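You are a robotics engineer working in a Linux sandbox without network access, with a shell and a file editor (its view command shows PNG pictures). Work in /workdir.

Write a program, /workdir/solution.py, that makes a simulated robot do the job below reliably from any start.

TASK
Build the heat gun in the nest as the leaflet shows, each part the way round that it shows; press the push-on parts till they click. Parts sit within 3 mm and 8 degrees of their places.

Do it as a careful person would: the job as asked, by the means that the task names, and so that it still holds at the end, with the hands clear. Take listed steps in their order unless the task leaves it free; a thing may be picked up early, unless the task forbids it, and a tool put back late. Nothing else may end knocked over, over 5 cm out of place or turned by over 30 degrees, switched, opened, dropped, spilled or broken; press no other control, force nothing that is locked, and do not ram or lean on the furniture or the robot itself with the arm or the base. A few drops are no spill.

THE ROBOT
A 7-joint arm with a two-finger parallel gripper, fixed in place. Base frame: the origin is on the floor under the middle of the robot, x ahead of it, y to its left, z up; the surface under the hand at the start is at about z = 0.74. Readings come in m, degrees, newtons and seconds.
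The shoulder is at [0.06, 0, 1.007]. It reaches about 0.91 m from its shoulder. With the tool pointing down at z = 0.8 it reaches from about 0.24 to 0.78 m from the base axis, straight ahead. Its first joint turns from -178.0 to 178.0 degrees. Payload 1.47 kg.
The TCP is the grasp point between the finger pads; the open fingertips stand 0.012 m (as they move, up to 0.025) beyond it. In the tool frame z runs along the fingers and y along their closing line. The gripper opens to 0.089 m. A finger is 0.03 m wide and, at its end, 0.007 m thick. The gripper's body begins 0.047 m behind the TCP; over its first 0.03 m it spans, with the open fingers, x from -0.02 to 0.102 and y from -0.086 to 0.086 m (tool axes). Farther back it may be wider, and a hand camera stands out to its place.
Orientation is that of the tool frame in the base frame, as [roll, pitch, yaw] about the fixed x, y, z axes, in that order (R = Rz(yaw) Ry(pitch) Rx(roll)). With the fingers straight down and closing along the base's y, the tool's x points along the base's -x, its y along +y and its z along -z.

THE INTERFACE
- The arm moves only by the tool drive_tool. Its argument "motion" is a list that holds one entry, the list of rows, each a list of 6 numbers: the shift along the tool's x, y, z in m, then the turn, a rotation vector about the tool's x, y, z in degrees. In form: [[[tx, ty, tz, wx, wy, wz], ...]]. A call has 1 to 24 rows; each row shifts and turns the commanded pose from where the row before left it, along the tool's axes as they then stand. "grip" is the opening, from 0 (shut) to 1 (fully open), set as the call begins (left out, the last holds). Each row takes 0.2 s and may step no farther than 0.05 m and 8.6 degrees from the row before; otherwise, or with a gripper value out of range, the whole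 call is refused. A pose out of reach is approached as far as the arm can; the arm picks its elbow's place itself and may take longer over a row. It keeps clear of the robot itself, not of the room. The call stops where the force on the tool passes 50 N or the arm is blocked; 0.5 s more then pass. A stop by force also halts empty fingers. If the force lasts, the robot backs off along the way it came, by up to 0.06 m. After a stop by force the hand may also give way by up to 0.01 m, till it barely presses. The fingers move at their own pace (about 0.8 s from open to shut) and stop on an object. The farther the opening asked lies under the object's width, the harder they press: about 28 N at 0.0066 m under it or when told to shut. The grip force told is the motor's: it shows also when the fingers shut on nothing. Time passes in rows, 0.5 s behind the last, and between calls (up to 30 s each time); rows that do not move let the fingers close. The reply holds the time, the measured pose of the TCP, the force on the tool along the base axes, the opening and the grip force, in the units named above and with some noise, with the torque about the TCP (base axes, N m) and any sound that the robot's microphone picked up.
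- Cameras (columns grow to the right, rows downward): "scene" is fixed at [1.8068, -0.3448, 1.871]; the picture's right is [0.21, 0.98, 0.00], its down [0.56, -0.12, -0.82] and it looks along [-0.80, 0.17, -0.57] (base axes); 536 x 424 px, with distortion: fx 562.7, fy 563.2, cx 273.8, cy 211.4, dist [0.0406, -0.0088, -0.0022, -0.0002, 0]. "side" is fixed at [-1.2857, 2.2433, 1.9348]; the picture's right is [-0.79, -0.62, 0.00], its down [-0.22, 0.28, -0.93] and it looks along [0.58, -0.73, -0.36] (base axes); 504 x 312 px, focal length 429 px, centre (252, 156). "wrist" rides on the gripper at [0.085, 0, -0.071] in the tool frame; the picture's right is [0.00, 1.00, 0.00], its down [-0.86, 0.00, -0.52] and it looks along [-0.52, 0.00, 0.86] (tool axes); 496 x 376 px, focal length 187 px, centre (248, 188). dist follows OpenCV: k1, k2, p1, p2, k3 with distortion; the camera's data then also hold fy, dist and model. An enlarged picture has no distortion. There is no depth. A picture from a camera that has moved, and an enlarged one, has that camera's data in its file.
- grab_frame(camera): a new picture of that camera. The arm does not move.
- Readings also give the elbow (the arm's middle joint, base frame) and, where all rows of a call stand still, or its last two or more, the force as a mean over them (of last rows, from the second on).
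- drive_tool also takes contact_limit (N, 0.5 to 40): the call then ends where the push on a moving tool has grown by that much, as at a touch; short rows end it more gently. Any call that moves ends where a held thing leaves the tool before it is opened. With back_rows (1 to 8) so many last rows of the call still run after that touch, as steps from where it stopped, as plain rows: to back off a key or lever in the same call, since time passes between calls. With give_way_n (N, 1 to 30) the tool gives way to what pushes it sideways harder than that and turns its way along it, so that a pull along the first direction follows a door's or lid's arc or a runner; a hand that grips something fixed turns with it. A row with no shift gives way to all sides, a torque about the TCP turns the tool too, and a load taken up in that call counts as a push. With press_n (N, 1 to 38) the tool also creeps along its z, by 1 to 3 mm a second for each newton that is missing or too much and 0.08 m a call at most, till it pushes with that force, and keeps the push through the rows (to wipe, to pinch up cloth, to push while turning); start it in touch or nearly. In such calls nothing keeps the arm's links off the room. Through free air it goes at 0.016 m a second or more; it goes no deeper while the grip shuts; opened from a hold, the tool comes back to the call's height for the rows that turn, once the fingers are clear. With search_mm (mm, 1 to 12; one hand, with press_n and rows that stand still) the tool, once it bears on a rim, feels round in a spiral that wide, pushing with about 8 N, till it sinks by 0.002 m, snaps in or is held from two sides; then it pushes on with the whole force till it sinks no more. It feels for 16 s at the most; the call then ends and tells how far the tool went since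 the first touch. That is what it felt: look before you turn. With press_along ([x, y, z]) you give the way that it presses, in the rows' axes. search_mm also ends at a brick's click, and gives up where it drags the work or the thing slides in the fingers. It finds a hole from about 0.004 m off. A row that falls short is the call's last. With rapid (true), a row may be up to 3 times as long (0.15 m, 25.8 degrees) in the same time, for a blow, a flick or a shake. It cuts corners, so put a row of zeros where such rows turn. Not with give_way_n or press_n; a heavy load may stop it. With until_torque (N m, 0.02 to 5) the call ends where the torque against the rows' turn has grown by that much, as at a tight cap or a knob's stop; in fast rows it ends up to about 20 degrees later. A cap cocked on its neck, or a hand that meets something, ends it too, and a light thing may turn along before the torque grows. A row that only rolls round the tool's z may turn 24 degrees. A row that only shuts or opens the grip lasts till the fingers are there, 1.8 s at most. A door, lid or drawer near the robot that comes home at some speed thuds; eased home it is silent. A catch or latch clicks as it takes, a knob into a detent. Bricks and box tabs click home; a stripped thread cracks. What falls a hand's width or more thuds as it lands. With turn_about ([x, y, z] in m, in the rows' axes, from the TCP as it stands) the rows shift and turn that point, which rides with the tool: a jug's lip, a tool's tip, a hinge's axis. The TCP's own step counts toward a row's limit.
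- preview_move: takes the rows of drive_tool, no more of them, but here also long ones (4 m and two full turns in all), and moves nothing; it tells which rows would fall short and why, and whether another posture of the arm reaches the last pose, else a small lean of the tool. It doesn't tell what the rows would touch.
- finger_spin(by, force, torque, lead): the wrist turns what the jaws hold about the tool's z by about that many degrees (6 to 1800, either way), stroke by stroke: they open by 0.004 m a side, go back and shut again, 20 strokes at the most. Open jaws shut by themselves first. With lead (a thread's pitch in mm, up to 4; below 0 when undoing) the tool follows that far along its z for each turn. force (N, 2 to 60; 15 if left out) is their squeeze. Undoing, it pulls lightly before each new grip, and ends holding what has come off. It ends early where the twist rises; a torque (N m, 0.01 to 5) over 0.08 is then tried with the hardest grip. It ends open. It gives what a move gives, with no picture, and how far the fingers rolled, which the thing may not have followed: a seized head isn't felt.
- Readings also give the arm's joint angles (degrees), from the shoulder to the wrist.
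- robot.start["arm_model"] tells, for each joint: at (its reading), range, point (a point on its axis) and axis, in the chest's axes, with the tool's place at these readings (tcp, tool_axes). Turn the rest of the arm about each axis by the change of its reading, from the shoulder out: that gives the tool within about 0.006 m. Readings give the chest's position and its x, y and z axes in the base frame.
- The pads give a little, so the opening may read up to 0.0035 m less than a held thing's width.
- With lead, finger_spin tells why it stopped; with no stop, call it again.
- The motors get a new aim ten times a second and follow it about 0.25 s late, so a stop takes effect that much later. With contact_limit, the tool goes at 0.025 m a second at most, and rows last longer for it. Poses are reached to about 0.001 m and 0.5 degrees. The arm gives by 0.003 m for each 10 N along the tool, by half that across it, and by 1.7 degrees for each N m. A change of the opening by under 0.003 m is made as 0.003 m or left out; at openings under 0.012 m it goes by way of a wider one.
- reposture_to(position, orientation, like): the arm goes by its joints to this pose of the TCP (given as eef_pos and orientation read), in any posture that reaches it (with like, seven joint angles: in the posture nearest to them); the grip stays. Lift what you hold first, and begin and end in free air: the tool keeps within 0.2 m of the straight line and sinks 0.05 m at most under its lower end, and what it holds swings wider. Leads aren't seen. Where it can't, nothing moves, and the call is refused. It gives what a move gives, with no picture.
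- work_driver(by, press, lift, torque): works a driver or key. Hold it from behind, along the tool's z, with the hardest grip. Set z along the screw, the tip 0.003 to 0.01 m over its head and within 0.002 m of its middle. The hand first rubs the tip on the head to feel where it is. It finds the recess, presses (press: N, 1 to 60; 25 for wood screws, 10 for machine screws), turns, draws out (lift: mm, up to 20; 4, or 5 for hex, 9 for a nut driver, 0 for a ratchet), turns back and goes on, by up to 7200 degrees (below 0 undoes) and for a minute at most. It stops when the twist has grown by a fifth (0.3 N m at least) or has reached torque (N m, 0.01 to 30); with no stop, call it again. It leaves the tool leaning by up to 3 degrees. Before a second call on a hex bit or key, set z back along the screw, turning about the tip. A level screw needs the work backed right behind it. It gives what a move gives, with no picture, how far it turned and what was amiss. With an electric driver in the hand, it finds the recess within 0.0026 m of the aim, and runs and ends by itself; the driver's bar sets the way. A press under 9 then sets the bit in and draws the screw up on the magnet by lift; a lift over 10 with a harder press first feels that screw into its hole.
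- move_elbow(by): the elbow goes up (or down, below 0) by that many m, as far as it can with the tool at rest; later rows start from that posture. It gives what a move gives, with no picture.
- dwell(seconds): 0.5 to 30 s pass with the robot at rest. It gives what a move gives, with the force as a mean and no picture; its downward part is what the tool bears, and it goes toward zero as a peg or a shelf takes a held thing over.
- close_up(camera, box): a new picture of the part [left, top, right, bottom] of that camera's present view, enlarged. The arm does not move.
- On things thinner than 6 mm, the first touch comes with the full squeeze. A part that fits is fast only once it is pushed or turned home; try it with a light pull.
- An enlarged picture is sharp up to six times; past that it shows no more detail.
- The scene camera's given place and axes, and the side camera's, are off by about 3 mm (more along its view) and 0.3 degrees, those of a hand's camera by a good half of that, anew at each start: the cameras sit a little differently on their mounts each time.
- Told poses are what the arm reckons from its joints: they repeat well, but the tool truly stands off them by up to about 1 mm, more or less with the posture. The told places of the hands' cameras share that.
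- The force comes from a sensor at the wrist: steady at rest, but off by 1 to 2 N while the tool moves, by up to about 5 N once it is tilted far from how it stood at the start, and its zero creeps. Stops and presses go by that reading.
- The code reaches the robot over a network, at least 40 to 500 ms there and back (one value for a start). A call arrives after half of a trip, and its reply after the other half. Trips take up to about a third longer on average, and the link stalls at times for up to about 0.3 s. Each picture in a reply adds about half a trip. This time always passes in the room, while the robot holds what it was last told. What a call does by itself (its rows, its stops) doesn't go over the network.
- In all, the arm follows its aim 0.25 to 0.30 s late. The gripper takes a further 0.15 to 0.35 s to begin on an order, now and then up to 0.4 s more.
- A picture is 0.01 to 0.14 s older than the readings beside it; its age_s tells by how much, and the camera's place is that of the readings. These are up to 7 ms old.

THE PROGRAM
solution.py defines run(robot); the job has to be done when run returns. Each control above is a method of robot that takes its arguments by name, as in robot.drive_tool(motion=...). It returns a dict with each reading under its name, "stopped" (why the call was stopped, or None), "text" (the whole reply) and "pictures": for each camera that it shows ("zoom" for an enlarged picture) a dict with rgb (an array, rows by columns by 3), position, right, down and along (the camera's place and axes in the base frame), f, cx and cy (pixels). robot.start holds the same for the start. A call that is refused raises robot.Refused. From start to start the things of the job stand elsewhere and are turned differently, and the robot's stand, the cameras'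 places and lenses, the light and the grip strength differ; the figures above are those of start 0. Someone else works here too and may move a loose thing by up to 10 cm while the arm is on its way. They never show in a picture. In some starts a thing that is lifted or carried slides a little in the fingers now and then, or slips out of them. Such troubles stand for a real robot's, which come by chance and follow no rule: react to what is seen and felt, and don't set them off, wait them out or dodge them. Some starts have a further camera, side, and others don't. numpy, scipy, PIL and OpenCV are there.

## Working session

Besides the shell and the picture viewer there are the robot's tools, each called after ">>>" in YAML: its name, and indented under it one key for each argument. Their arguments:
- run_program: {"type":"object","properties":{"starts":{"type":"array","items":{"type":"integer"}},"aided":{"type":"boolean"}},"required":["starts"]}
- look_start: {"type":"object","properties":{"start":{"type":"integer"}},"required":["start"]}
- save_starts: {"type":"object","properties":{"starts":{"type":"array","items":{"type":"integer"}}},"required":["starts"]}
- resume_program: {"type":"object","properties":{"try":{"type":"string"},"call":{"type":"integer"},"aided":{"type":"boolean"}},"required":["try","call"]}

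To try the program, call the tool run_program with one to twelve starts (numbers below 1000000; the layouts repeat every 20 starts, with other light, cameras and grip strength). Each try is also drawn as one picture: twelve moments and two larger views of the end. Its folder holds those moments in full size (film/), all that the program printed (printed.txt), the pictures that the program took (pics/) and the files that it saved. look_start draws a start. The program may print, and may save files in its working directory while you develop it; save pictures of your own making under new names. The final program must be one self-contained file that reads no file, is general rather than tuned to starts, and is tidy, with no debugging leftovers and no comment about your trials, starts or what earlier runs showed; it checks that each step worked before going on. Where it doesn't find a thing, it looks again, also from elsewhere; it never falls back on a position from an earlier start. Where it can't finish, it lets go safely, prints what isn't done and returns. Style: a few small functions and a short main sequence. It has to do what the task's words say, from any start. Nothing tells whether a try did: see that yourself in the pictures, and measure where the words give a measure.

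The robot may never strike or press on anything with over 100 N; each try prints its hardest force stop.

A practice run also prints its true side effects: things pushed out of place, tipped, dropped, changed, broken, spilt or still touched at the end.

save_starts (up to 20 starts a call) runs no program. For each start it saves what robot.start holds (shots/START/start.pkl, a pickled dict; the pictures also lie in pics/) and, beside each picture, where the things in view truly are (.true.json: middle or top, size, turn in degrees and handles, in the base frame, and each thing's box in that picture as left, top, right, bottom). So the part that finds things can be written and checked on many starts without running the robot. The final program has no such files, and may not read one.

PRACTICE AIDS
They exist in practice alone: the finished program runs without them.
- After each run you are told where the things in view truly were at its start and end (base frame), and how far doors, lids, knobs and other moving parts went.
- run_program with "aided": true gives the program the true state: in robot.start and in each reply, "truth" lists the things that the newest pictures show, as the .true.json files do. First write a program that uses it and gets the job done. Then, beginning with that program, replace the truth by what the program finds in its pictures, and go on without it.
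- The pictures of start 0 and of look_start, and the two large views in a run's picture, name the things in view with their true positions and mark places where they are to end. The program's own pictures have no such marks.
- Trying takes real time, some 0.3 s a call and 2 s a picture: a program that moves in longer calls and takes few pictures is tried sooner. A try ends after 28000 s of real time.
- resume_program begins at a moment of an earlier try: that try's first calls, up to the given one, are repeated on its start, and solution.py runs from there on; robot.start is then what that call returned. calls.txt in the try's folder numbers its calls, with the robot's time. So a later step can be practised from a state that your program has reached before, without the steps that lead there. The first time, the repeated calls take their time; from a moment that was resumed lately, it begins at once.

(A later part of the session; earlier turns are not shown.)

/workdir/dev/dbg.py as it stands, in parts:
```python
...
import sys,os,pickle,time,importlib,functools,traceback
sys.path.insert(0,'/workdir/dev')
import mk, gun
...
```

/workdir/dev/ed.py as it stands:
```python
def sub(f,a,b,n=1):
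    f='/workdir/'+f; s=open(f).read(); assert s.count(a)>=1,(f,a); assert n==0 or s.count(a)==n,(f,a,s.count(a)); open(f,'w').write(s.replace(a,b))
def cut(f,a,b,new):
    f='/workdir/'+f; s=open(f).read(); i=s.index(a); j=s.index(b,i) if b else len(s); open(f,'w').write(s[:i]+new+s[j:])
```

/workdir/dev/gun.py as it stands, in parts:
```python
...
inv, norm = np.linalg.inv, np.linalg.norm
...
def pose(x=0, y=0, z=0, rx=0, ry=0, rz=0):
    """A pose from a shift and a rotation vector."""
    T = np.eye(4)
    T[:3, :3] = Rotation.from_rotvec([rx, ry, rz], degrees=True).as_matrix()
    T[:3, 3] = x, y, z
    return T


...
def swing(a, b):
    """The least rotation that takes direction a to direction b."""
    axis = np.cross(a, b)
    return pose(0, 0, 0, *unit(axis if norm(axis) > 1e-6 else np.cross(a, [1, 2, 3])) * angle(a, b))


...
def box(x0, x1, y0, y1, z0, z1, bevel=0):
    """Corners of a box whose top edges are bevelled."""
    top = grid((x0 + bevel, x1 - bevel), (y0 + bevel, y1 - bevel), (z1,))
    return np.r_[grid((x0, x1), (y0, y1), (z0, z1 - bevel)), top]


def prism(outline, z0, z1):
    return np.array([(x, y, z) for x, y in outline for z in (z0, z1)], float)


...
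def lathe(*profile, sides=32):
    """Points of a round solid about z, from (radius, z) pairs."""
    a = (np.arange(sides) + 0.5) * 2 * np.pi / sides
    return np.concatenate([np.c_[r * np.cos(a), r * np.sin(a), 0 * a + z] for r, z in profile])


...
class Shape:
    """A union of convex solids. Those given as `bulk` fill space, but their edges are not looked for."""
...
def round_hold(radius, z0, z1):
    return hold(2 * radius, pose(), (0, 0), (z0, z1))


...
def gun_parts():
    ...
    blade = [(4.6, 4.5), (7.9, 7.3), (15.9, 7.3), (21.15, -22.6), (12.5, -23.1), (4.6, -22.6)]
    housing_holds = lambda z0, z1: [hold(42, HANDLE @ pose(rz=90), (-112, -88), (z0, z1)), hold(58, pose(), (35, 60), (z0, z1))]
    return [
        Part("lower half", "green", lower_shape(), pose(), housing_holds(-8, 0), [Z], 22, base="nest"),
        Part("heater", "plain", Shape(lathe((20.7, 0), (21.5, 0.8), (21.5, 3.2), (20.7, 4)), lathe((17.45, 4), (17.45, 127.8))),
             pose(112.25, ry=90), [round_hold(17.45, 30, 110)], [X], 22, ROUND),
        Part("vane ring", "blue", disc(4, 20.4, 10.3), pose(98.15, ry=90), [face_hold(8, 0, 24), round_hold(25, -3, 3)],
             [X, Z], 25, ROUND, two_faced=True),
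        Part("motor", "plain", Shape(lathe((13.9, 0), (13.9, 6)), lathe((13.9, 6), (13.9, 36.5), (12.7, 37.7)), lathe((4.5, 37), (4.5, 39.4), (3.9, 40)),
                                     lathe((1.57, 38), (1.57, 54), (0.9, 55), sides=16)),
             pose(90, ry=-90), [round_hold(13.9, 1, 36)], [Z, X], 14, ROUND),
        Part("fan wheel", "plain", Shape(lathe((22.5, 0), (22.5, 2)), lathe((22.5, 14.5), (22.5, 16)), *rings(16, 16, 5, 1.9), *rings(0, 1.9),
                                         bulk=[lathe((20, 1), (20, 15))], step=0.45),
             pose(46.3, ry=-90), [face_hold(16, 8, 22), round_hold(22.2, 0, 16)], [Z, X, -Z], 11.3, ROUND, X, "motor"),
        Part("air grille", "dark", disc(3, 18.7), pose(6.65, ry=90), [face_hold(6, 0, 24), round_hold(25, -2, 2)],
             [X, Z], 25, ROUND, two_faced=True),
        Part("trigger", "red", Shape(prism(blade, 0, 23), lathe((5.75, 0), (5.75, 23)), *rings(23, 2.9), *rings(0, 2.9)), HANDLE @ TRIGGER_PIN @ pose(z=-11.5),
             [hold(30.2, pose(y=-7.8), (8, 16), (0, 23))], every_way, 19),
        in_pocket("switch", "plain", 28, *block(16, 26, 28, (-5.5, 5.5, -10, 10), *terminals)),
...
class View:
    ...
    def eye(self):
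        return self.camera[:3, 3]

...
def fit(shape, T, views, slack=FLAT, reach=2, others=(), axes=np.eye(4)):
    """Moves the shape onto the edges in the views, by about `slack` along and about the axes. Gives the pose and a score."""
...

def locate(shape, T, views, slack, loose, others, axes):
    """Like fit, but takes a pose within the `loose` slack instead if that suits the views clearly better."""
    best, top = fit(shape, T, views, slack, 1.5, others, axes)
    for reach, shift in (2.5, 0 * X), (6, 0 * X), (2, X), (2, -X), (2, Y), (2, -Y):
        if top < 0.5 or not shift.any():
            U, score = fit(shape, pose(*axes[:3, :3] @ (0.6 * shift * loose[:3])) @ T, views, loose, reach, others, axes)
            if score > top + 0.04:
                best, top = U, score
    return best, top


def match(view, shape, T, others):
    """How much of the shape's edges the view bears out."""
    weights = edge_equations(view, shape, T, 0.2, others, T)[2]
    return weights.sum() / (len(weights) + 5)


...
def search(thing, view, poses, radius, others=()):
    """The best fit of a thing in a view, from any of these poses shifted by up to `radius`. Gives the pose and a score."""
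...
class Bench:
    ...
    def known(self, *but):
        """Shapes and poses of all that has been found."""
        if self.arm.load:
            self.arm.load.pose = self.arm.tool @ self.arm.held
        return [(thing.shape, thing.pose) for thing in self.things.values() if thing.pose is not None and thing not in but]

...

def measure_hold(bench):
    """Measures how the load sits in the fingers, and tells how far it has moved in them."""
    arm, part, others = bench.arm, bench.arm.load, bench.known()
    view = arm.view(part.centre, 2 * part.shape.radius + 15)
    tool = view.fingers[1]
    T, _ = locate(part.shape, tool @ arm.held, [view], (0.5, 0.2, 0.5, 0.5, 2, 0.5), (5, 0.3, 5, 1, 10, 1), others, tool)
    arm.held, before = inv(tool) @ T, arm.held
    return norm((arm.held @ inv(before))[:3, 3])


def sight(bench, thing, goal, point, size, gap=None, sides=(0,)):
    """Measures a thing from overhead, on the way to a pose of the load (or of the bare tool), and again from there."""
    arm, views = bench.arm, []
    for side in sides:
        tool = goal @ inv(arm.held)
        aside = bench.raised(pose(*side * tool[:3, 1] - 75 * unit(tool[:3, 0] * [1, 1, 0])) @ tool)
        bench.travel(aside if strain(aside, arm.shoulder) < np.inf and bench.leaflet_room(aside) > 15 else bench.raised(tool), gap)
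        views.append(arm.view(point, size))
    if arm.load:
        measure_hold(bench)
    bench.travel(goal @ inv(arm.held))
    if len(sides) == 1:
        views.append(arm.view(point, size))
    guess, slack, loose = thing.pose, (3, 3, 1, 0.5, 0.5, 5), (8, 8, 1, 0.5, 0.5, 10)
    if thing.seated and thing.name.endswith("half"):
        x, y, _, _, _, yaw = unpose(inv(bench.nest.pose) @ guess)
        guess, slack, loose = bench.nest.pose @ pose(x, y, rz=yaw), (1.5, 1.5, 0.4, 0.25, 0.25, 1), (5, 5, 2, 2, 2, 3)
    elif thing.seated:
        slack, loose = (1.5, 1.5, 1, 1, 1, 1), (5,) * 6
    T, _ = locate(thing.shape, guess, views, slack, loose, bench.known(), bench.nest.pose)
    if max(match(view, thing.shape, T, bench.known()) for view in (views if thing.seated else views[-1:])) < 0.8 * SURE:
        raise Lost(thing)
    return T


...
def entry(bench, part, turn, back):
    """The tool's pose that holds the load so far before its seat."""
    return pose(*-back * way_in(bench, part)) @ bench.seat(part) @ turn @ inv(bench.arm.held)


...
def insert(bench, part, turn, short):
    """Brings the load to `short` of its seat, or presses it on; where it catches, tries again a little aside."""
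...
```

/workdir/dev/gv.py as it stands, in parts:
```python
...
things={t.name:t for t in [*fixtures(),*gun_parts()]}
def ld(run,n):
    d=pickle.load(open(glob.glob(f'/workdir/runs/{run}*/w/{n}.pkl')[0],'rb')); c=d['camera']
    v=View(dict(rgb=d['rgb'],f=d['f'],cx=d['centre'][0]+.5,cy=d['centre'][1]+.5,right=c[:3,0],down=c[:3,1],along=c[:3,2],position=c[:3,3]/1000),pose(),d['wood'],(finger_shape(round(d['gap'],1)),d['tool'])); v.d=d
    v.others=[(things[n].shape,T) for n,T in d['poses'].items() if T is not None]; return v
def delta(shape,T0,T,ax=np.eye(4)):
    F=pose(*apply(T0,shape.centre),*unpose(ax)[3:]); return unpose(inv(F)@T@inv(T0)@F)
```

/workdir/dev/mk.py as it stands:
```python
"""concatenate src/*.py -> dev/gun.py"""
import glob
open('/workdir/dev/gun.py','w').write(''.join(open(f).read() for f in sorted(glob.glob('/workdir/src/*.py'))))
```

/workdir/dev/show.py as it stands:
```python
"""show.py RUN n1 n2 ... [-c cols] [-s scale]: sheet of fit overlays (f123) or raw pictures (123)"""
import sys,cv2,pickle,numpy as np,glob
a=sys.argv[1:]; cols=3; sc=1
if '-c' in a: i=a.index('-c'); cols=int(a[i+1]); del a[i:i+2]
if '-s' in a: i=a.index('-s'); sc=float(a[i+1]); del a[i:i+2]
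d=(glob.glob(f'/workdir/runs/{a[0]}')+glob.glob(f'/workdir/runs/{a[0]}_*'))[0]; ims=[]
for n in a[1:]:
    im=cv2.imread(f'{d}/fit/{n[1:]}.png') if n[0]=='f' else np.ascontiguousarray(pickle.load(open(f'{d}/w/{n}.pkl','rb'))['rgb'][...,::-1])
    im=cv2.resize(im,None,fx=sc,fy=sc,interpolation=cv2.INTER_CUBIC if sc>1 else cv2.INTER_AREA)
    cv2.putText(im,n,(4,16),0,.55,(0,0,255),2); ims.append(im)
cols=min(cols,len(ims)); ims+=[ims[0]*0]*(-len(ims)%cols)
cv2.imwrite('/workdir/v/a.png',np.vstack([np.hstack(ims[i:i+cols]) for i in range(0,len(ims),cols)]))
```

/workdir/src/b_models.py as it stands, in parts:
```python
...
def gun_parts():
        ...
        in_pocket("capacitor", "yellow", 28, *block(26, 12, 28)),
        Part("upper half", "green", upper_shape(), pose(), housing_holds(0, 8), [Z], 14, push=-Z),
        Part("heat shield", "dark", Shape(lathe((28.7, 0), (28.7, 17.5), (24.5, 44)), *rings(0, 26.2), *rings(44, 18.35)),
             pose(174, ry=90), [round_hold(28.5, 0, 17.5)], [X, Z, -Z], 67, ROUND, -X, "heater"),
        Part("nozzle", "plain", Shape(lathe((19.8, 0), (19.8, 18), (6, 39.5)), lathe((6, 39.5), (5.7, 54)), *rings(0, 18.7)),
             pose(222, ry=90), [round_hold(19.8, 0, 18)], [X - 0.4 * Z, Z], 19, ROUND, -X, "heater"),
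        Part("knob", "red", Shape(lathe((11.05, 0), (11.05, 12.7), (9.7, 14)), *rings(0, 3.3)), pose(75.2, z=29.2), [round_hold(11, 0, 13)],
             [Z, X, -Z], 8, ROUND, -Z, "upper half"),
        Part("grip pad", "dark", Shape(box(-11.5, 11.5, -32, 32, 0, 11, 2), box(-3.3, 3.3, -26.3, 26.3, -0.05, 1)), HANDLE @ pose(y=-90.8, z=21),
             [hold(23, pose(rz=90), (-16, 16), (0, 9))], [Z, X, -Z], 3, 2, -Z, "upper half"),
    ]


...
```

View /workdir/v/a.png

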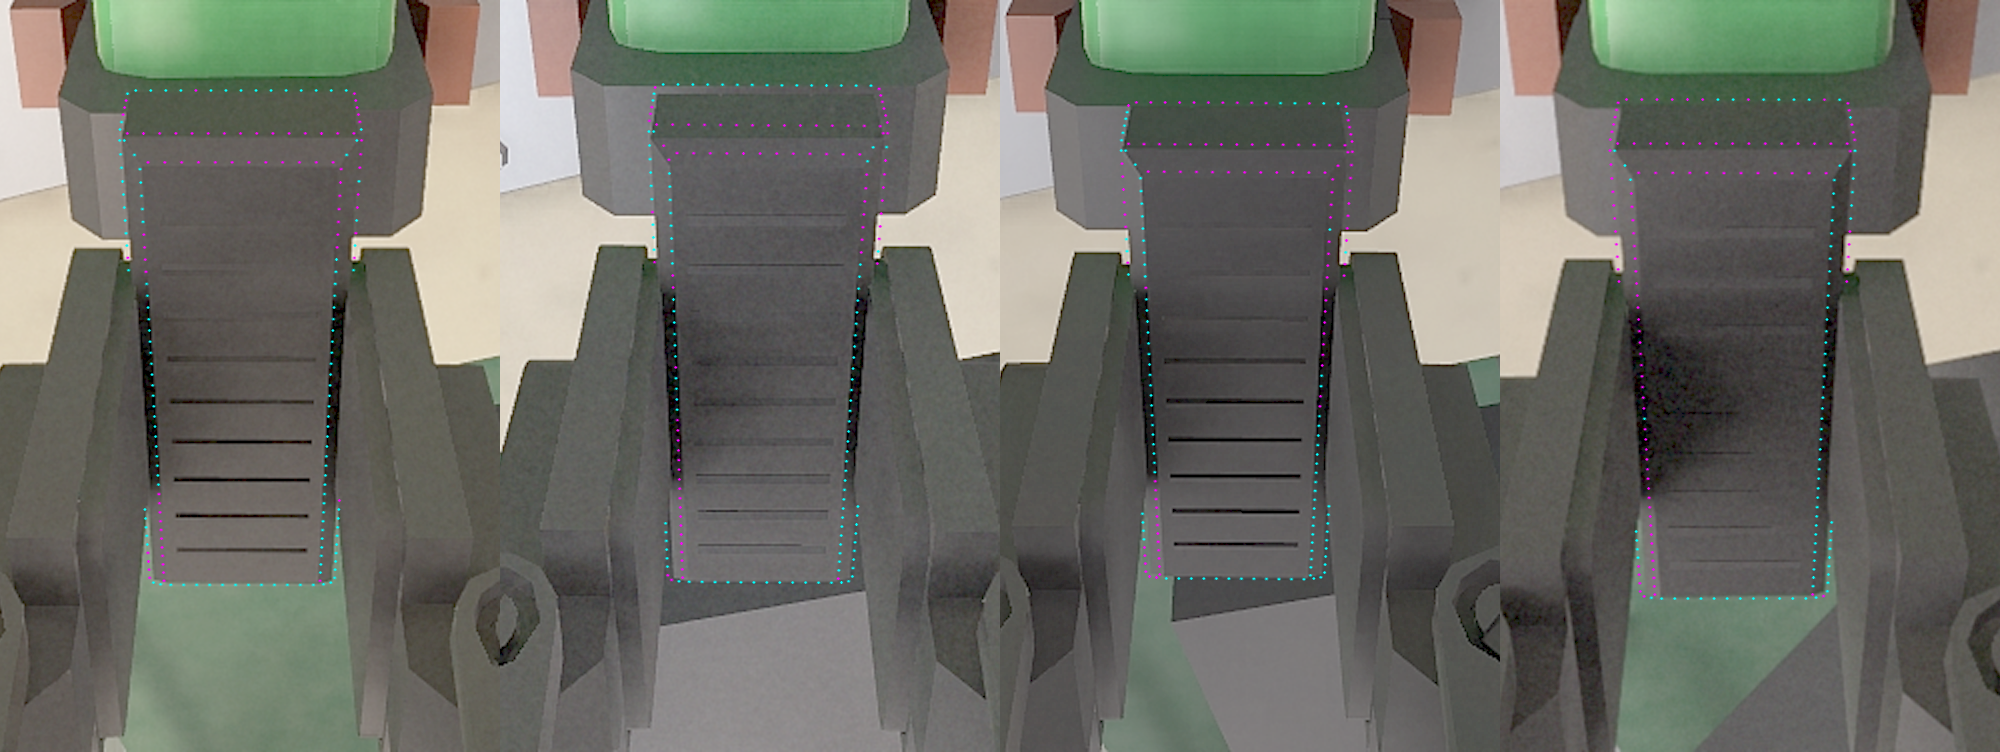

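```bash
cd /workdir; cat > dev/t24.py <<'E'
from gv import *
import re,itertools,sys
def sets(name):
    A=[];B=[]
    for run in sorted(glob.glob('/workdir/runs/03[1-3]_*')):
        L=open(run+'/log.txt').read(); r=run.split('/')[-1]
        m=re.search(r'> take %s\n.*?fit %s \[(\d+), (\d+)\].*?> measure_hold \n *fit %s \[(\d+)\]'%(name,name,name),L,re.S)
        if m: A.append([ld(r,int(m[1])),ld(r,int(m[2]))]); B.append(ld(r,int(m[3])))
    return A,B
def go(name,f,P,order):
    A,B=sets(name)
    def ev(P):
        s=f(*P); a=[];b=[]
        for vs in A:
            T,sc=fit(s,vs[0].d['poses'][name],vs,(3,3,.5,.3,.3,5),1); a.append(np.mean([match(v,s,T,()) for v in vs]))
        for v in B:
            T,sc=fit(s,v.d['tool']@v.d['held'],[v],(.3,.3,.3,.3,1,.3),1,(),v.d['tool']); b.append(match(v,s,T,()))
        return np.mean(a),np.mean(b)
    print(name,len(A))
    for i in order:
        c=[P[i]+d for d in (-.4,-.2,0,.2,.4)]; r=np.array([ev(P[:i]+[x]+P[i+1:]) for x in c]); print(' ',i,np.round(c,1),np.round(r[:,0],3),np.round(r[:,1],3)); P[i]=c[int(np.argmax(r.sum(1)))]
    print(P)
def blk(w,l,h,b,*marks): return box(-w/2,w/2,-l/2,l/2,0,h,b),*[box(*mark,h-1,h+.1+.02*i) for i,mark in enumerate(marks)]
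go('cutout',lambda w,l,h,b,m0,m1,m2:Shape(*blk(w,l,h,b,(m0,m1,-m2,m2),(-m1,-m0,-m2,m2))),[24,12,28,1,5,9,2.5],(3,0,1,2,4,5,6,3))
go('inlet',lambda w,l,h,b,m0,m1,y0,y1:Shape(*blk(w,l,h,b,(m0,m1,y0,y1),(-m1,-m0,y0,y1)),prism([(-5, 0), (5, 0), (0, -7)], h-1, h+.1)),[24,17,30,1,4,8,2.5,7.5],(3,0,1,2,4,5,6,7,3))
go('switch',lambda w,l,h,b,m0,m1:Shape(*blk(w,l,h,b,(-m0,m0,-m1,m1),*[(-2.5, 2.5, y - 1.5, y + 1.5) for y in (-7, 0, 7)])),[16,26,28,1,5.5,10],(3,0,1,2,4,5))
go('motor',lambda r,h,b,rb,hb:Shape(lathe((r, 0), (r, 6)), lathe((r, 6), (r, h-b), (r-b, h)), lathe((rb, 37), (rb, hb-.6), (rb-.6, hb)),lathe((1.57, 38), (1.57, 54), (0.9, 55), sides=16)),[13.9,37.7,1.2,4.5,40],(0,2,1,3,4))
E
cd dev; time python t24.py
```

```text
cutout 5
  3 [0.6 0.8 1.  1.2 1.4] [0.67 0.73 0.76 0.74 0.67] [0.57 0.64 0.68 0.69 0.65]
  0 [23.6 23.8 24.  24.2 24.4] [0.72 0.74 0.76 0.76 0.74] [0.71 0.69 0.68 0.7  0.72]
  1 [11.6 11.8 12.  12.2 12.4] [0.69 0.73 0.74 0.74 0.72] [0.72 0.73 0.72 0.69 0.65]
  2 [27.6 27.8 28.  28.2 28.4] [0.75 0.75 0.74 0.74 0.74] [0.72 0.72 0.72 0.71 0.69]
  4 [4.6 4.8 5.  5.2 5.4] [0.73 0.75 0.75 0.74 0.73] [0.7  0.71 0.72 0.71 0.69]
  5 [8.6 8.8 9.  9.2 9.4] [0.73 0.74 0.75 0.75 0.74] [0.69 0.71 0.72 0.72 0.71]
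  6 [2.1 2.3 2.5 2.7 2.9] [0.72 0.74 0.75 0.75 0.74] [0.7  0.71 0.72 0.72 0.72]
  3 [0.6 0.8 1.  1.2 1.4] [0.66 0.71 0.75 0.74 0.69] [0.63 0.7  0.72 0.72 0.66]
[24.4, 12, 27.6, 1, 5, 9, 2.7]
inlet 5
  3 [0.6 0.8 1.  1.2 1.4] [0.67 0.74 0.77 0.75 0.68] [0.6  0.67 0.69 0.69 0.64]
  0 [23.6 23.8 24.  24.2 24.4] [0.73 0.76 0.77 0.76 0.75] [0.72 0.71 0.69 0.72 0.71]
  1 [16.6 16.8 17.  17.2 17.4] [0.72 0.75 0.76 0.76 0.74] [0.72 0.72 0.72 0.7  0.69]
  2 [29.6 29.8 30.  30.2 30.4] [0.76 0.77 0.76 0.76 0.76] [0.73 0.73 0.72 0.71 0.69]
  4 [3.6 3.8 4.  4.2 4.4] [0.75 0.76 0.76 0.76 0.75] [0.71 0.73 0.73 0.73 0.71]
  5 [7.6 7.8 8.  8.2 8.4] [0.75 0.76 0.76 0.76 0.76] [0.71 0.73 0.73 0.73 0.72]
  6 [2.1 2.3 2.5 2.7 2.9] [0.76 0.77 0.76 0.76 0.75] [0.74 0.74 0.73 0.72 0.72]
  7 [7.1 7.3 7.5 7.7 7.9] [0.75 0.76 0.77 0.76 0.75] [0.73 0.73 0.74 0.73 0.72]
  3 [0.6 0.8 1.  1.2 1.4] [0.67 0.73 0.77 0.75 0.69] [0.68 0.72 0.74 0.72 0.67]
[24.2, 17, 29.6, 1, 4, 8, 2.3, 7.5]
switch 5
  3 [0.6 0.8 1.  1.2 1.4] [0.68 0.73 0.76 0.74 0.69] [0.62 0.68 0.71 0.72 0.68]
  0 [15.6 15.8 16.  16.2 16.4] [0.72 0.75 0.76 0.75 0.72] [0.72 0.72 0.71 0.69 0.67]
  1 [25.6 25.8 26.  26.2 26.4] [0.72 0.74 0.75 0.74 0.72] [0.74 0.73 0.72 0.74 0.74]
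  2 [27.6 27.8 28.  28.2 28.4] [0.74 0.74 0.74 0.74 0.74] [0.73 0.74 0.74 0.74 0.72]
  4 [5.1 5.3 5.5 5.7 5.9] [0.68 0.72 0.74 0.73 0.7 ] [0.71 0.73 0.74 0.73 0.72]
  5 [ 9.6  9.8 10.  10.2 10.4] [0.72 0.73 0.74 0.73 0.72] [0.72 0.74 0.74 0.74 0.72]
[15.8, 26.2, 28, 1, 5.5, 10]
motor 5
  0 [13.5 13.7 13.9 14.1 14.3] [0.64 0.69 0.67 0.6  0.52] [0.65 0.66 0.63 0.57 0.52]
  2 [0.8 1.  1.2 1.4 1.6] [0.65 0.68 0.69 0.67 0.63] [0.62 0.64 0.66 0.65 0.62]
  1 [37.3 37.5 37.7 37.9 38.1] [0.69 0.69 0.69 0.68 0.67] [0.66 0.67 0.66 0.64 0.64]
  3 [4.1 4.3 4.5 4.7 4.9] [0.63 0.67 0.69 0.68 0.66] [0.63 0.66 0.67 0.66 0.64]
  4 [39.6 39.8 40.  40.2 40.4] [0.68 0.69 0.69 0.69 0.69] [0.65 0.67 0.67 0.66 0.65]
[13.700000000000001, 37.5, 1.2, 4.5, 40]
real	0m50.043s
user	0m49.906s
sys	0m0.267s
```

```bash
cd /workdir; cat dev/ed.py; cp -r src dev/src_ctx6; cat > /tmp/e.py <<'E'
import sys; sys.path.insert(0,'/workdir/dev')
from ed import *
sub('b_models','lathe((13.9, 0), (13.9, 6)), lathe((13.9, 6), (13.9, 36.5), (12.7, 37.7))','lathe((13.75, 0), (13.75, 6)), lathe((13.75, 6), (13.75, 36.3), (12.55, 37.5))')
sub('b_models','round_hold(13.9, 1, 36)','round_hold(13.8, 1, 36)')
cut('c_vision','def locate(','def match(','''def locate(shape, T, views, slack, loose, others, axes):
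    """Like fit, but also tries poses within the `loose` slack. The farther off one lies, the better it has to suit the views."""
    def merit(U, score):
        return score - 0.07 * norm(((U - T) @ np.r_[shape.centre, 1] @ axes)[:3] / loose[:3])

    U, score = fit(shape, T, views, slack, 1.5, others, axes)
    best = merit(U, score) + 0.025, U, score
    wide = np.eye(3)[np.array(loose[:3]) > 1.5]
    for reach, shift in (2.5, 0 * X), (6, 0 * X), *[(2, shift) for shift in (*wide, *-wide)]:
        if best[2] < 0.5 or not shift.any():
            U, score = fit(shape, pose(*axes[:3, :3] @ (0.6 * shift * loose[:3])) @ T, views, loose, reach, others, axes)
            best = max(best, (merit(U, score), U, score), key=lambda entry: entry[0])
    return best[1:]


''')
cut('g_building','def measure_hold(','def sight(','''def measure_hold(bench):
    """Measures how the load sits in the fingers, and tells how far it has moved in them. Most likely it slides up or down."""
    arm, part, others = bench.arm, bench.arm.load, bench.known()
    view = arm.view(part.centre, 2 * part.shape.radius + 15)
    tool = view.fingers[1]
    upright = tool @ swing(Z, -tool[2, :3] * [1, 0, 1])
    T, _ = locate(part.shape, tool @ arm.held, [view], (0.35, 0.2, 0.9, 0.5, 2, 0.5), (2, 0.5, 5, 1, 10, 1), others, upright)
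    arm.held, before = inv(tool) @ T, arm.held
    return norm((arm.held - before) @ np.r_[part.shape.centre, 1])


''')
E
python /tmp/e.py; cat > dev/t25.py <<'E'
from gv import *
import re,collections
for run in sorted(glob.glob('/workdir/runs/03[1-3]_*')):
    L=open(run+'/log.txt').read().split('\n'); r=run.split('/')[-1]; first=0
    for i,l in enumerate(L):
        if '> take' in l: first=2
        if '> measure_hold' in l:
            m=re.search(r'fit (.*?) \[(\d+)\] \[(.*?)\] score (\S+)',L[i+1]); first-=1
            if not m: continue
            d0=np.array(m[3].split(),float)
            if m[1]=='grip pad' and int(m[2])>(780 if r!='033_start4' else 630): continue
            if not (norm(d0[:3])>1 or abs(d0[4])>2 or first>=0): continue
            v=ld(r,int(m[2])); T=v.d['tool']; th=things[m[1]]
            U=T@v.d['held']; oth=[(things[n].shape,P) for n,P in v.d['poses'].items() if P is not None and n!=m[1]]
            up=T@swing(Z,-T[2,:3]*[1,0,1])
            V,s=locate(th.shape,U,[v],(0.35, 0.2, 0.9, 0.5, 2, 0.5), (2, 0.5, 5, 1, 10, 1),oth,up)
            d=delta(th.shape,U,V,T); du=delta(th.shape,U,V,up)
            if norm(d0[:3])>1 or norm(d[:3])>1 or s<.5: print(r,m[1],m[2],'old',d0[[0,2,4]],m[4],'new',d[[0,2,4]],f'{s:.2f}','hor/down',du[[0,2]])
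E
cd dev; time python t25.py
```

```text
def sub(f,a,b,n=1):
    f='/workdir/'+f; s=open(f).read(); assert s.count(a)>=1,(f,a); assert n==0 or s.count(a)==n,(f,a,s.count(a)); open(f,'w').write(s.replace(a,b))
def cut(f,a,b,new):
    f='/workdir/'+f; s=open(f).read(); i=s.index(a); j=s.index(b,i) if b else len(s); open(f,'w').write(s[:i]+new+s[j:])
032_start1 lower half 114 old [-0.18  1.29 -0.07] 0.62 new [ 0.01  0.57 -0.38] 0.58 hor/down [0.01 0.57]
032_start1 cutout 532 old [-1.53  0.62 -0.85] 0.66 new [-1.12  0.2  -1.02] 0.65 hor/down [-1.12  0.19]
032_start1 upper half 669 old [-1.69 -1.63  0.96] 0.44 new [-1.63 -1.81  1.03] 0.44 hor/down [-1.93 -1.49]
032_start1 grip pad 770 old [ 0.05  0.02 -0.17] 0.49 new [-1.16  1.54 -1.19] 0.66 hor/down [-1.16  1.54]
032_start1 grip pad 773 old [ 2.23 -3.19  2.97] 0.63 new [-0.   -0.06  0.29] 0.72 hor/down [-0.   -0.06]
032_start3 vane ring 145 old [ 2.77  0.27 -2.71] 0.68 new [0.31 1.75 0.4 ] 0.65 hor/down [0.31 1.75]
032_start3 fan wheel 267 old [-0.73 -0.89  1.21] 0.71 new [-0.64 -1.06  0.95] 0.73 hor/down [-0.02 -1.24]
032_start3 cutout 418 old [-1.05  0.5  -1.17] 0.70 new [-0.78  0.21 -1.3 ] 0.68 hor/down [-0.81  0.07]
032_start3 knob 639 old [-1.19 -2.54 -1.95] 0.69 new [-0.56 -2.98 -1.43] 0.65 hor/down [-0.54 -2.98]
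032_start3 grip pad 663 old [-1.59  1.59 -1.62] 0.52 new [-1.91  2.18 -2.1 ] 0.63 hor/down [-1.93  2.16]
032_start3 grip pad 666 old [ 0.03 -0.13  0.56] 0.52 new [ 1.2  -1.58  1.76] 0.73 hor/down [ 1.16 -1.61]
033_start4 motor 160 old [-0.66 -0.49 -0.32] 0.58 new [-1.22  0.07 -0.  ] 0.68 hor/down [-0.55  1.09]
033_start4 fan wheel 183 old [-0.9  -0.98  0.83] 0.77 new [-0.91 -1.07  0.51] 0.78 hor/down [-0.01 -1.41]
033_start4 fan wheel 196 old [-1.25  1.62  2.87] 0.69 new [-1.06  1.38  2.98] 0.70 hor/down [-1.06  1.38]
033_start4 air grille 247 old [-1.38  0.84  2.31] 0.66 new [-0.82 -0.13  1.98] 0.67 hor/down [-0.82 -0.12]
033_start4 capacitor 398 old [-0.71 -0.46 -0.82] 0.78 new [-0.33 -0.96 -0.88] 0.76 hor/down [-0.33 -0.96]
033_start4 heat shield 537 old [-0.02  1.39 -0.04] 0.72 new [ 0.13  1.18 -0.08] 0.71 hor/down [0.14 1.18]
033_start4 knob 599 old [ -1.1   -3.76 -23.26] 0.73 new [ -0.9   -3.96 -23.22] 0.74 hor/down [-0.9  -3.96]
033_start4 grip pad 623 old [-0.37  0.27 -0.11] 0.60 new [-1.99  2.42 -1.92] 0.66 hor/down [-1.99  2.42]
033_start4 grip pad 626 old [ 2.4 -3.2  2.6] 0.62 new [ 0.01 -0.01  0.13] 0.74 hor/down [ 0.01 -0.01]
033_start5 switch 300 old [-0.64  1.61 -0.95] 0.71 new [-0.53  1.5  -0.97] 0.70 hor/down [-0.53  1.5 ]
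033_start5 board 322 old [0.68 0.78 0.23] 0.70 new [0.21 1.38 0.27] 0.71 hor/down [0.21 1.38]
033_start5 upper half 464 old [ 0.38 -2.65  0.85] 0.65 new [ 0.34 -1.97  0.55] 0.66 hor/down [ 0.33 -1.97]
033_start5 upper half 476 old [-3.54 -2.22  0.53] 0.40 new [-3.09 -5.71  1.94] 0.45 hor/down [-3.03 -5.75]
033_start5 nozzle 551 old [-1.23  0.76 -0.58] 0.57 new [ 0.02  0.06 -0.37] 0.51 hor/down [0.02 0.06]
033_start5 grip pad 600 old [-1.02  1.33 -1.01] 0.54 new [-1.76  2.32 -1.62] 0.62 hor/down [-1.78  2.31]
033_start5 grip pad 603 old [ 3.11 -4.12  3.61] 0.60 new [ 0.91 -1.13  1.21] 0.73 hor/down [ 0.89 -1.15]
033_start5 grip pad 726 old [ 0.01  0.29 -0.2 ] 0.58 new [-1.27  1.97 -1.41] 0.64 hor/down [-1.19  2.02]
033_start5 grip pad 729 old [ 2.09 -3.6   0.18] 0.63 new [0.   0.01 0.11] 0.67 hor/down [0.   0.01]
033_start6 heater 126 old [-0.6  -0.78  1.06] 0.57 new [ 0.09 -1.16  0.9 ] 0.57 hor/down [-0.49 -1.05]
033_start6 motor 196 old [-1.19  1.75  0.45] 0.67 new [-0.96  1.6   2.09] 0.59 hor/down [0.9  1.63]
033_start6 inlet 398 old [-0.67  1.02 -0.81] 0.66 new [-0.02  0.29 -1.03] 0.62 hor/down [-0.02  0.29]Traceback (most recent call last):
  File "/tmp/e.py", line 3, in <module>
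    sub('b_models','lathe((13.9, 0), (13.9, 6)), lathe((13.9, 6), (13.9, 36.5), (12.7, 37.7))','lathe((13.75, 0), (13.75, 6)), lathe((13.75, 6), (13.75, 36.3), (12.55, 37.5))')
    ~~~^^^^^^^^^^^^^^^^^^^^^^^^^^^^^^^^^^^^^^^^^^^^^^^^^^^^^^^^^^^^^^^^^^^^^^^^^^^^^^^^^^^^^^^^^^^^^^^^^^^^^^^^^^^^^^^^^^^^^^^^^^^^^^^^^^^^^^^^^^^^^^^^^^^^^^^^^^^^^^^^^^^^^^^^^
  File "/workdir/dev/ed.py", line 2, in sub
    f='/workdir/'+f; s=open(f).read(); assert s.count(a)>=1,(f,a); assert n==0 or s.count(a)==n,(f,a,s.count(a)); open(f,'w').write(s.replace(a,b))
                       ~~~~^^^
FileNotFoundError: [Errno 2] No such file or directory: '/workdir/b_models'

real	1m6.273s
user	1m30.384s
sys	0m0.159s
```

```bash
cd /workdir; sed -i "s/'b_models'/'src\/b_models.py'/; s/'c_vision'/'src\/c_vision.py'/; s/'g_building'/'src\/g_building.py'/" /tmp/e.py; python /tmp/e.py; sed -i 's/box(-11.5, 11.5, -32, 32, 0, 11, 2)/box(-11.25, 11.25, -32, 32, 0, 11, 2)/' src/b_models.py; cd dev;  time python t25.py
```

```text
032_start1 lower half 114 old [-0.18  1.29 -0.07] 0.62 new [-0.16  1.26 -0.06] 0.62 hor/down [-0.16  1.26]
032_start1 cutout 532 old [-1.53  0.62 -0.85] 0.66 new [-1.12  0.2  -1.02] 0.65 hor/down [-1.12  0.19]
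032_start1 upper half 669 old [-1.69 -1.63  0.96] 0.44 new [-0.75 -3.39 -2.39] 0.52 hor/down [-1.34 -3.2 ]
032_start1 grip pad 773 old [ 2.23 -3.19  2.97] 0.63 new [ 0.94 -1.23  1.17] 0.71 hor/down [ 0.94 -1.23]
032_start3 vane ring 145 old [ 2.77  0.27 -2.71] 0.68 new [0.31 1.75 0.4 ] 0.65 hor/down [0.31 1.75]
032_start3 fan wheel 267 old [-0.73 -0.89  1.21] 0.71 new [-0.64 -1.06  0.95] 0.73 hor/down [-0.02 -1.24]
032_start3 cutout 418 old [-1.05  0.5  -1.17] 0.70 new [-0.78  0.2  -1.3 ] 0.68 hor/down [-0.81  0.07]
032_start3 knob 639 old [-1.19 -2.54 -1.95] 0.69 new [-1.01 -2.73 -1.97] 0.68 hor/down [-0.99 -2.74]
032_start3 grip pad 663 old [-1.59  1.59 -1.62] 0.52 new [-0.83  0.67 -0.63] 0.70 hor/down [-0.83  0.66]
032_start3 grip pad 666 old [ 0.03 -0.13  0.56] 0.52 new [ 2.28 -3.02  2.96] 0.70 hor/down [ 2.22 -3.07]
033_start4 motor 160 old [-0.66 -0.49 -0.32] 0.58 new [-1.14 -0.02  0.3 ] 0.69 hor/down [-0.58  0.98]
033_start4 fan wheel 183 old [-0.9  -0.98  0.83] 0.77 new [-0.91 -1.07  0.51] 0.78 hor/down [-0.01 -1.41]
033_start4 fan wheel 196 old [-1.25  1.62  2.87] 0.69 new [-1.06  1.38  2.98] 0.70 hor/down [-1.06  1.38]
033_start4 air grille 247 old [-1.38  0.84  2.31] 0.66 new [-0.82 -0.13  1.98] 0.67 hor/down [-0.82 -0.12]
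033_start4 capacitor 398 old [-0.71 -0.46 -0.82] 0.78 new [-0.33 -0.96 -0.88] 0.76 hor/down [-0.33 -0.96]
033_start4 heat shield 537 old [-0.02  1.39 -0.04] 0.72 new [ 0.13  1.18 -0.08] 0.71 hor/down [0.14 1.18]
033_start4 knob 599 old [ -1.1   -3.76 -23.26] 0.73 new [ -0.89  -3.96 -23.22] 0.74 hor/down [-0.9  -3.96]
033_start4 grip pad 623 old [-0.37  0.27 -0.11] 0.60 new [-0.81  0.86 -0.51] 0.71 hor/down [-0.81  0.86]
033_start4 grip pad 626 old [ 2.4 -3.2  2.6] 0.62 new [ 0.96 -1.21  1.03] 0.75 hor/down [ 0.95 -1.22]
033_start5 switch 300 old [-0.64  1.61 -0.95] 0.71 new [-0.53  1.5  -0.97] 0.70 hor/down [-0.53  1.5 ]
033_start5 board 322 old [0.68 0.78 0.23] 0.70 new [0.21 1.38 0.27] 0.71 hor/down [0.21 1.38]
033_start5 upper half 464 old [ 0.38 -2.65  0.85] 0.65 new [ 0.42 -3.08  1.07] 0.66 hor/down [ 0.4  -3.08]
033_start5 upper half 476 old [-3.54 -2.22  0.53] 0.40 new [-3.09 -5.71  1.94] 0.45 hor/down [-3.03 -5.75]
033_start5 nozzle 551 old [-1.23  0.76 -0.58] 0.57 new [ 0.02  0.06 -0.37] 0.51 hor/down [0.02 0.06]
033_start5 grip pad 600 old [-1.02  1.33 -1.01] 0.54 new [-0.06  0.34 -0.32] 0.63 hor/down [-0.07  0.34]
033_start5 grip pad 603 old [ 3.11 -4.12  3.61] 0.60 new [ 1.9  -2.39  2.21] 0.69 hor/down [ 1.87 -2.42]
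033_start5 grip pad 729 old [ 2.09 -3.6   0.18] 0.63 new [ 0.88 -2.04 -0.84] 0.66 hor/down [ 0.78 -2.08]
033_start6 heater 126 old [-0.6  -0.78  1.06] 0.57 new [ 0.09 -1.16  0.9 ] 0.57 hor/down [-0.49 -1.05]
033_start6 motor 196 old [-1.19  1.75  0.45] 0.67 new [-0.77  1.46  1.24] 0.69 hor/down [0.87 1.4 ]
033_start6 inlet 398 old [-0.67  1.02 -0.81] 0.66 new [-0.02  0.29 -1.03] 0.62 hor/down [-0.02  0.29]
real	1m6.286s
user	1m30.006s
sys	0m0.238s
```

```bash
cd /workdir; grep -n "fit_part upper half" runs/033_start6/log.txt; awk '/fit_part upper half/{f=1} f' runs/033_start6/log.txt | cut -c1-250 | head -90
```

```text
909:> fit_part upper half
> fit_part upper half
 > build_in upper half
  > plan_seating upper half
   plan upper half 0.2s merit 5.7 w42 spread 6.0 short 0.0 tip [68.4 -100.1 1.8] z [0.01 -0.00 -1.00] x [0.26 0.97 -0.00] pick [-0 0 3] place [0 0 -12]
  > take upper half
   > sight upper half
    #493 t1039 21r [276.0 -32.7 15.4] {'grip': 0.608} -> [557.1 269.2 859.8] F[0.2 -0.2 0.5] M[0.01 0.04 -0.02] J[12 -6 1 53] g54.1/0 
       lack(gun) [-0.20 -0.37 0.21] [0.10 0.00 -0.03]
    #495 t1042 8r [74.9 -0.1 49.1]  -> [621.0 309.2 810.8] F[0.7 -0.1 0.7] M[0.01 0.11 -0.01] J[11 -9 2 56] g54.1/0 
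    fit upper half [494, 496] [-1.28 1.26 0.30 -0.12 -0.10 0.08] score 0.72 [0.72 0.72]
   #497 t1044 4r [1.6 -0.2 9.5]  -> [621.6 310.0 800.6] F[0.3 -0.2 0.6] M[0.01 0.04 -0.02] J[11 -9 2 55] g54.1/0 
      lack(gun) [0.12 0.34 0.78] [-0.02 -0.06 -0.11]
   #498 t1048 12r [0.2 0.1 35.0] {'contact_limit': 6} -> [621.5 309.7 766.5] F[0.3 0.0 0.6] M[-0.01 0.05 -0.01] J[10 -10 3 52] g54.1/0 
      lack(gun) [-0.14 0.40 -0.41] [-0.02 -0.16 -0.11]
   #499 t1050 1r [0.0 0.0 0.0] {'grip': 0.0} -> [621.6 309.7 766.7] F[0.3 0.0 0.6] M[-0.04 0.08 0.00] J[10 -10 3 52] g41.9/28 
  > line_up upper half
   > sight lower half
    #500 t1055 21r [-330.9 321.4 -108.6]  -> [374.7 -69.4 875.7] F[0.2 0.1 -0.1] M[-0.02 0.07 -0.01] J[-6 -3 5 47] g41.9/27 
       lack(gun) [-0.62 -0.74 -1.21] [0.18 0.37 0.22]
    #502 t1058 11r [-0.1 -140.1 0.5]  -> [411.4 66.3 874.6] F[0.3 -0.2 0.2] M[0.02 0.09 -0.01] J[8 3 23 46] g41.9/28 
       lack(gun) [0.08 -0.81 -0.10] [-0.12 0.17 0.22]
    > measure_hold 
     fit upper half [504] [-0.04 -0.07 -0.15 -0.36 0.33 -0.21] score 0.66 [0.66]
    #505 t1062 9r [74.9 70.3 31.1]  -> [465.1 -20.7 843.4] F[0.3 0.1 0.0] M[-0.01 0.10 -0.01] J[0 1 12 41] g41.9/27 
    fit lower half [501, 503] [-2.33 2.01 0.12 1.86 6.58 0.11] score 0.36 [0.29 0.39]
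   housing at [-0.8 1.4 11.0 1.9 6.6 0.2]
   > measure_hold 
    fit upper half [506] [0.08 -0.07 0.01 0.23 -0.16 -0.07] score 0.69 [0.69]
  > insert upper half
   #507 t1066 3r [1.0 2.8 6.5]  -> [465.2 -23.8 837.0] F[0.1 0.2 0.1] M[-0.05 0.06 -0.01] J[-2 12 0 38] g41.9/28 
      lack(gun) [-0.35 -0.15 -0.64] [0.08 -0.16 0.11]
   #508 t1069 12r [-0.1 2.0 16.8] {'contact_limit': 5} -> [465.7 -24.4 825.0] F[0.8 -0.6 2.6] M[-0.30 -0.07 0.00] J[-1 11 1 35] g41.9/28 stopped in row 12: the force on the tool changed by as much as was asked; the commanded pose now lies on the row'
      lack(gun) [-1.53 -0.88 -5.31] [0.98 -0.99 -0.09]
   #509 t1071 4r [0.0 -0.0 0.0] {'press_n': 10} -> [465.6 -24.8 824.2] F[-1.6 -2.6 9.6] M[-0.58 0.14 -0.14] J[-1 11 0 35] g41.9/27 
   #510 t1072 4r [-0.0 0.0 0.0] {'press_n': 20} -> [466.9 -23.5 820.7] F[-2.3 1.8 17.7] M[-0.45 0.52 0.00] J[-1 11 0 35] g42.2/28 
   #511 t1074 4r [0.0 0.0 0.0] {'press_n': 30} -> [467.2 -23.4 818.8] F[-7.8 0.6 28.7] M[-0.35 0.49 0.04] J[-1 12 -0 35] g42.9/28 
   #512 t1075 4r [0.0 0.0 0.0] {'press_n': 38} -> [467.8 -23.6 815.8] F[-8.7 1.5 32.1] M[-0.14 0.36 0.04] J[-1 13 -1 34] g42.9/28 
   #513 t1079 10r [-0.0 0.5 4.0] {'contact_limit': 7} -> [467.3 -23.3 813.8] F[0.0 -0.4 1.6] M[-0.15 -0.12 -0.05] J[-1 13 -1 33] g43.2/28 stopped in row 10: the held thing left the tool; the commanded pose is now the measured one
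   !! insert the upper half is not where it was
  !! build_in the upper half is not where it was
 > recover 
  #514 t1080 1r [-0.0 -0.0 0.0] {'grip': 0.486} -> [468.8 -23.7 813.6] F[0.7 -0.1 0.5] M[-0.04 0.07 0.01] J[-1 13 -1 33] g43.2/1 
  #515 t1081 2r [1.0 -7.6 -60.8]  -> [468.0 -23.9 874.4] F[0.4 0.3 0.8] M[-0.07 0.08 0.00] J[-2 10 2 44] g43.2/0 
  #516 t1084 8r [-12.1 0.8 -132.6] {'grip': 1} -> [453.1 -32.2 1007.0] F[0.4 0.3 0.5] M[-0.05 0.07 -0.01] J[-0 0 -0 69] g88.8/0 
     lack(gun) [-0.39 -1.12 -0.14] [-0.20 0.00 0.01]
  search upper half 517 0.58 [536.7 -36.3 805.8]
 > build_in upper half
  > plan_seating upper half
   plan upper half NONE 1.0s
  > plan_turning upper half
   plan upper half NONE 2.7s
   plan upper half NONE 2.6s
   !! plan_turning the upper half can't be taken up
  !! build_in the upper half can't be taken up
 > recover 
  #519 t1094 1r [-0.0 -0.0 0.0] {'grip': 1} -> [453.1 -32.2 1006.9] F[0.4 0.3 0.5] M[-0.05 0.07 -0.01] J[-0 0 -0 69] g88.8/0 
  #520 t1095 1r [0.0 0.0 0.0]  -> [453.1 -32.2 1006.9] F[0.5 0.1 0.4] M[-0.03 0.08 -0.01] J[-0 0 -0 69] g88.8/0 
  #521 t1097 5r [-1.0 -2.1 0.1] {'grip': 1} -> [452.6 -29.5 1006.5] F[0.3 0.0 0.6] M[-0.03 0.05 -0.01] J[-0 -0 0 69] g88.8/0 
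     lack(gun) [0.31 -0.75 0.37] [0.10 -0.30 0.24]
  search upper half 522 0.59 [536.4 -36.3 805.8]
 > build_in upper half
  > plan_seating upper half
   plan upper half NONE 1.0s
  > plan_turning upper half
   plan upper half NONE 2.6s
   plan upper half NONE 2.5s
   !! plan_turning the upper half can't be taken up
  !! build_in the upper half can't be taken up
 > recover 
  #524 t1105 1r [0.0 -0.0 0.0] {'grip': 1} -> [452.6 -29.6 1006.5] F[0.2 -0.1 0.3] M[0.00 0.04 -0.01] J[-0 -0 0 69] g88.8/0 
  #525 t1106 1r [-0.0 0.0 0.0]  -> [452.6 -29.6 1006.5] F[0.4 0.0 0.3] M[-0.02 0.07 -0.01] J[-0 -0 0 69] g88.8/0 
  #526 t1108 5r [-0.7 0.3 -0.3] {'grip': 1} -> [451.9 -30.1 1006.6] F[0.6 0.1 0.6] M[-0.03 0.09 -0.02] J[-0 -0 0 70] g88.8/0 
     lack(gun) [-0.23 -0.06 0.26] [0.10 0.40 -0.35]
  search upper half 527 0.59 [536.5 -36.2 805.8]
 > build_in upper half
  > plan_seating upper half
   plan upper half NONE 1.0s
  > plan_turning upper half
   plan upper half NONE 2.4s
   plan upper half NONE 2.2s
   !! plan_turning the upper half can't be taken up
  !! build_in the upper half can't be taken up
 > recover 
  #529 t1116 1r [-0.0 0.0 0.0] {'grip': 1} -> [451.8 -30.1 1006.6] F[0.5 0.1 0.6] M[-0.03 0.09 -0.02] J[-0 -0 0 70] g88.8/0 
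  #530 t1117 1r [-0.0 -0.0 0.0]  -> [451.8 -30.1 1006.6] F[0.4 0.2 0.7] M[-0.05 0.06 -0.02] J[-0 -0 0 70] g88.8/0 
  #531 t1119 5r [-0.1 -0.3 -0.2] {'grip': 1} -> [451.5 -30.1 1007.5] F[0.2 0.1 0.7] M[-0.03 0.04 -0.01] J[-0 -0 -0 69] g88.8/0 
     lack(gun) [-0.38 0.11 -0.64] [0.10 -0.30 0.23]
  search upper half 532 0.59 [536.4 -36.3 805.8]
 > build_in upper half
  > plan_seating upper half
```

```bash
cd /workdir; python dev/ins.py 033_start6 | head -40;  python dev/show.py 033_start6 501 503 f501 f503 517 f504 -c 3
```

```text
--- 033_start6

lower half: m12.9 w42 sh0.0 tip[70.1 -96.6 -12.0] insT(0.4,-1.8) H[-0.2 0.4 -1.0 -0.2 -0.3 -0.1]
heater: m-5.0 w34.9 sh6.0 tip[188.2 -0.1 1.2] ins(-0.9,-0.2) che:heat[2.6 0.5 -3.8 0.1 6.7 0.1]0.63
heater: m12.5 w34.9 sh0.0 tip[214.6 -0.5 -12.1] ins(-0.5,-1.7) che:heat[-0.2 0.1 -0.1 -0.6 0.3 -0.1]0.69
vane ring: m7.3 w8 sh1.1 tip[98.6 -0.2 12.5] ins(-0.2,0.1) che:vane[0.6 -1.1 -0.6 0.0 -0.1 0.4]0.72
motor: m2.4 w27.8 sh4.8 tip[82.6 -0.0 0.2] ins(0.5,-0.0) che:moto[-0.2 0.6 -1.1 0.0 -1.4 0.0]0.63
fan wheel: m5.1 w44.4 sh0.0 tip[311.6 -168.2 -42.9] layT(-0.4,-1.4)
fan wheel: m9.5 w16 sh0.0 tip[39.4 -0.1 14.7] LU SNAP H[2.5 2.1 -0.4 -0.2 -0.2 -1.3] H[-1.0 -0.2 -0.6 -0.2 -0.3 -0.1] che:fan [1.5 -0.7 0.2 0.0 0.1 0.2]0.70
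air grille: m13.7 w6 sh0.0 tip[5.6 -0.2 10.8] ins(-0.1,0.3) che:air [0.5 -0.7 -0.5 0.0 -0.2 0.0]0.68
trigger: m10.8 w30.2 sh1.3 tip[98.1 -73.2 -0.4] ins(-0.1,0.3) che:trig[0.3 -0.1 -0.8 1.0 2.7 0.6]0.72
switch: m12.0 w26 sh1.3 tip[64.1 -63.8 -0.8] ins(-0.3,-0.5) che:swit[0.1 -0.3 0.4 0.1 0.9 0.2]0.76
board: m10.9 w18.1 sh0.0 tip[68.7 -99.6 0.9] ins(0.2,-0.8) che:boar[0.3 0.3 0.4 -0.3 -0.2 0.2]0.69
cutout: m6.8 w24 sh4.4 tip[86.1 -36.3 -0.4] ins(-0.1,0.5) che:cuto[0.7 -0.1 0.6 -2.4 -0.8 0.2]0.76
inlet: m14.2 w24 sh0.3 tip[54.8 -152.0 0.5] ins(-0.2,0.5) che:inle[0.7 0.9 0.1 0.0 -0.5 0.0]0.79
capacitor: m5.4 w26 sh1.3 tip[57.4 -142.3 0.0] ins(-0.1,0.3) che:capa[0.4 -0.0 -0.5 -0.6 -0.0 0.3]0.72 H[-0.2 1.1 -1.0 -0.2 -0.3 -0.1] H[-0.8 0.3 -0.8 -0.1 -0.3 0.1]
   che:heat[-0.0 0.1 -0.7 0.1 0.1 0.0]0.72
   che:vane[0.2 -0.6 -0.8 0.0 -0.0 -0.1]0.60
   che:moto[0.2 -0.5 0.1 0.0 0.7 0.2]0.65
   che:fan [1.3 -0.8 0.3 -0.1 0.1 0.2]0.72
   che:air [0.1 0.8 -0.5 0.1 -0.3 0.0]0.64
   che:trig[0.7 -0.3 -1.0 1.3 3.5 1.1]0.72
   che:swit[0.2 -0.5 0.5 0.2 -0.2 0.3]0.79
   che:boar[0.1 0.3 1.0 0.6 0.8 0.4]0.61
   che:cuto[0.5 0.0 0.3 -0.1 0.0 0.1]0.72
   che:inle[0.5 -0.1 0.0 0.1 -0.0 0.1]0.68
   che:capa[0.2 -0.2 0.4 -0.1 0.2 0.2]0.76
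upper half: m5.7 w42 sh0.0 tip[68.4 -100.1 1.8] insT(-1.5,-5.3) DROP !!insert !!build_in !!plan_turning !!build_in !!plan_turning !!build_in !!plan_turning !!build_in !!plan_turning !!build_in !!plan_turning !!build_in !!plan_turning !!build_in !!plan_turning !!build_in !!plan_turning !!build_in
```

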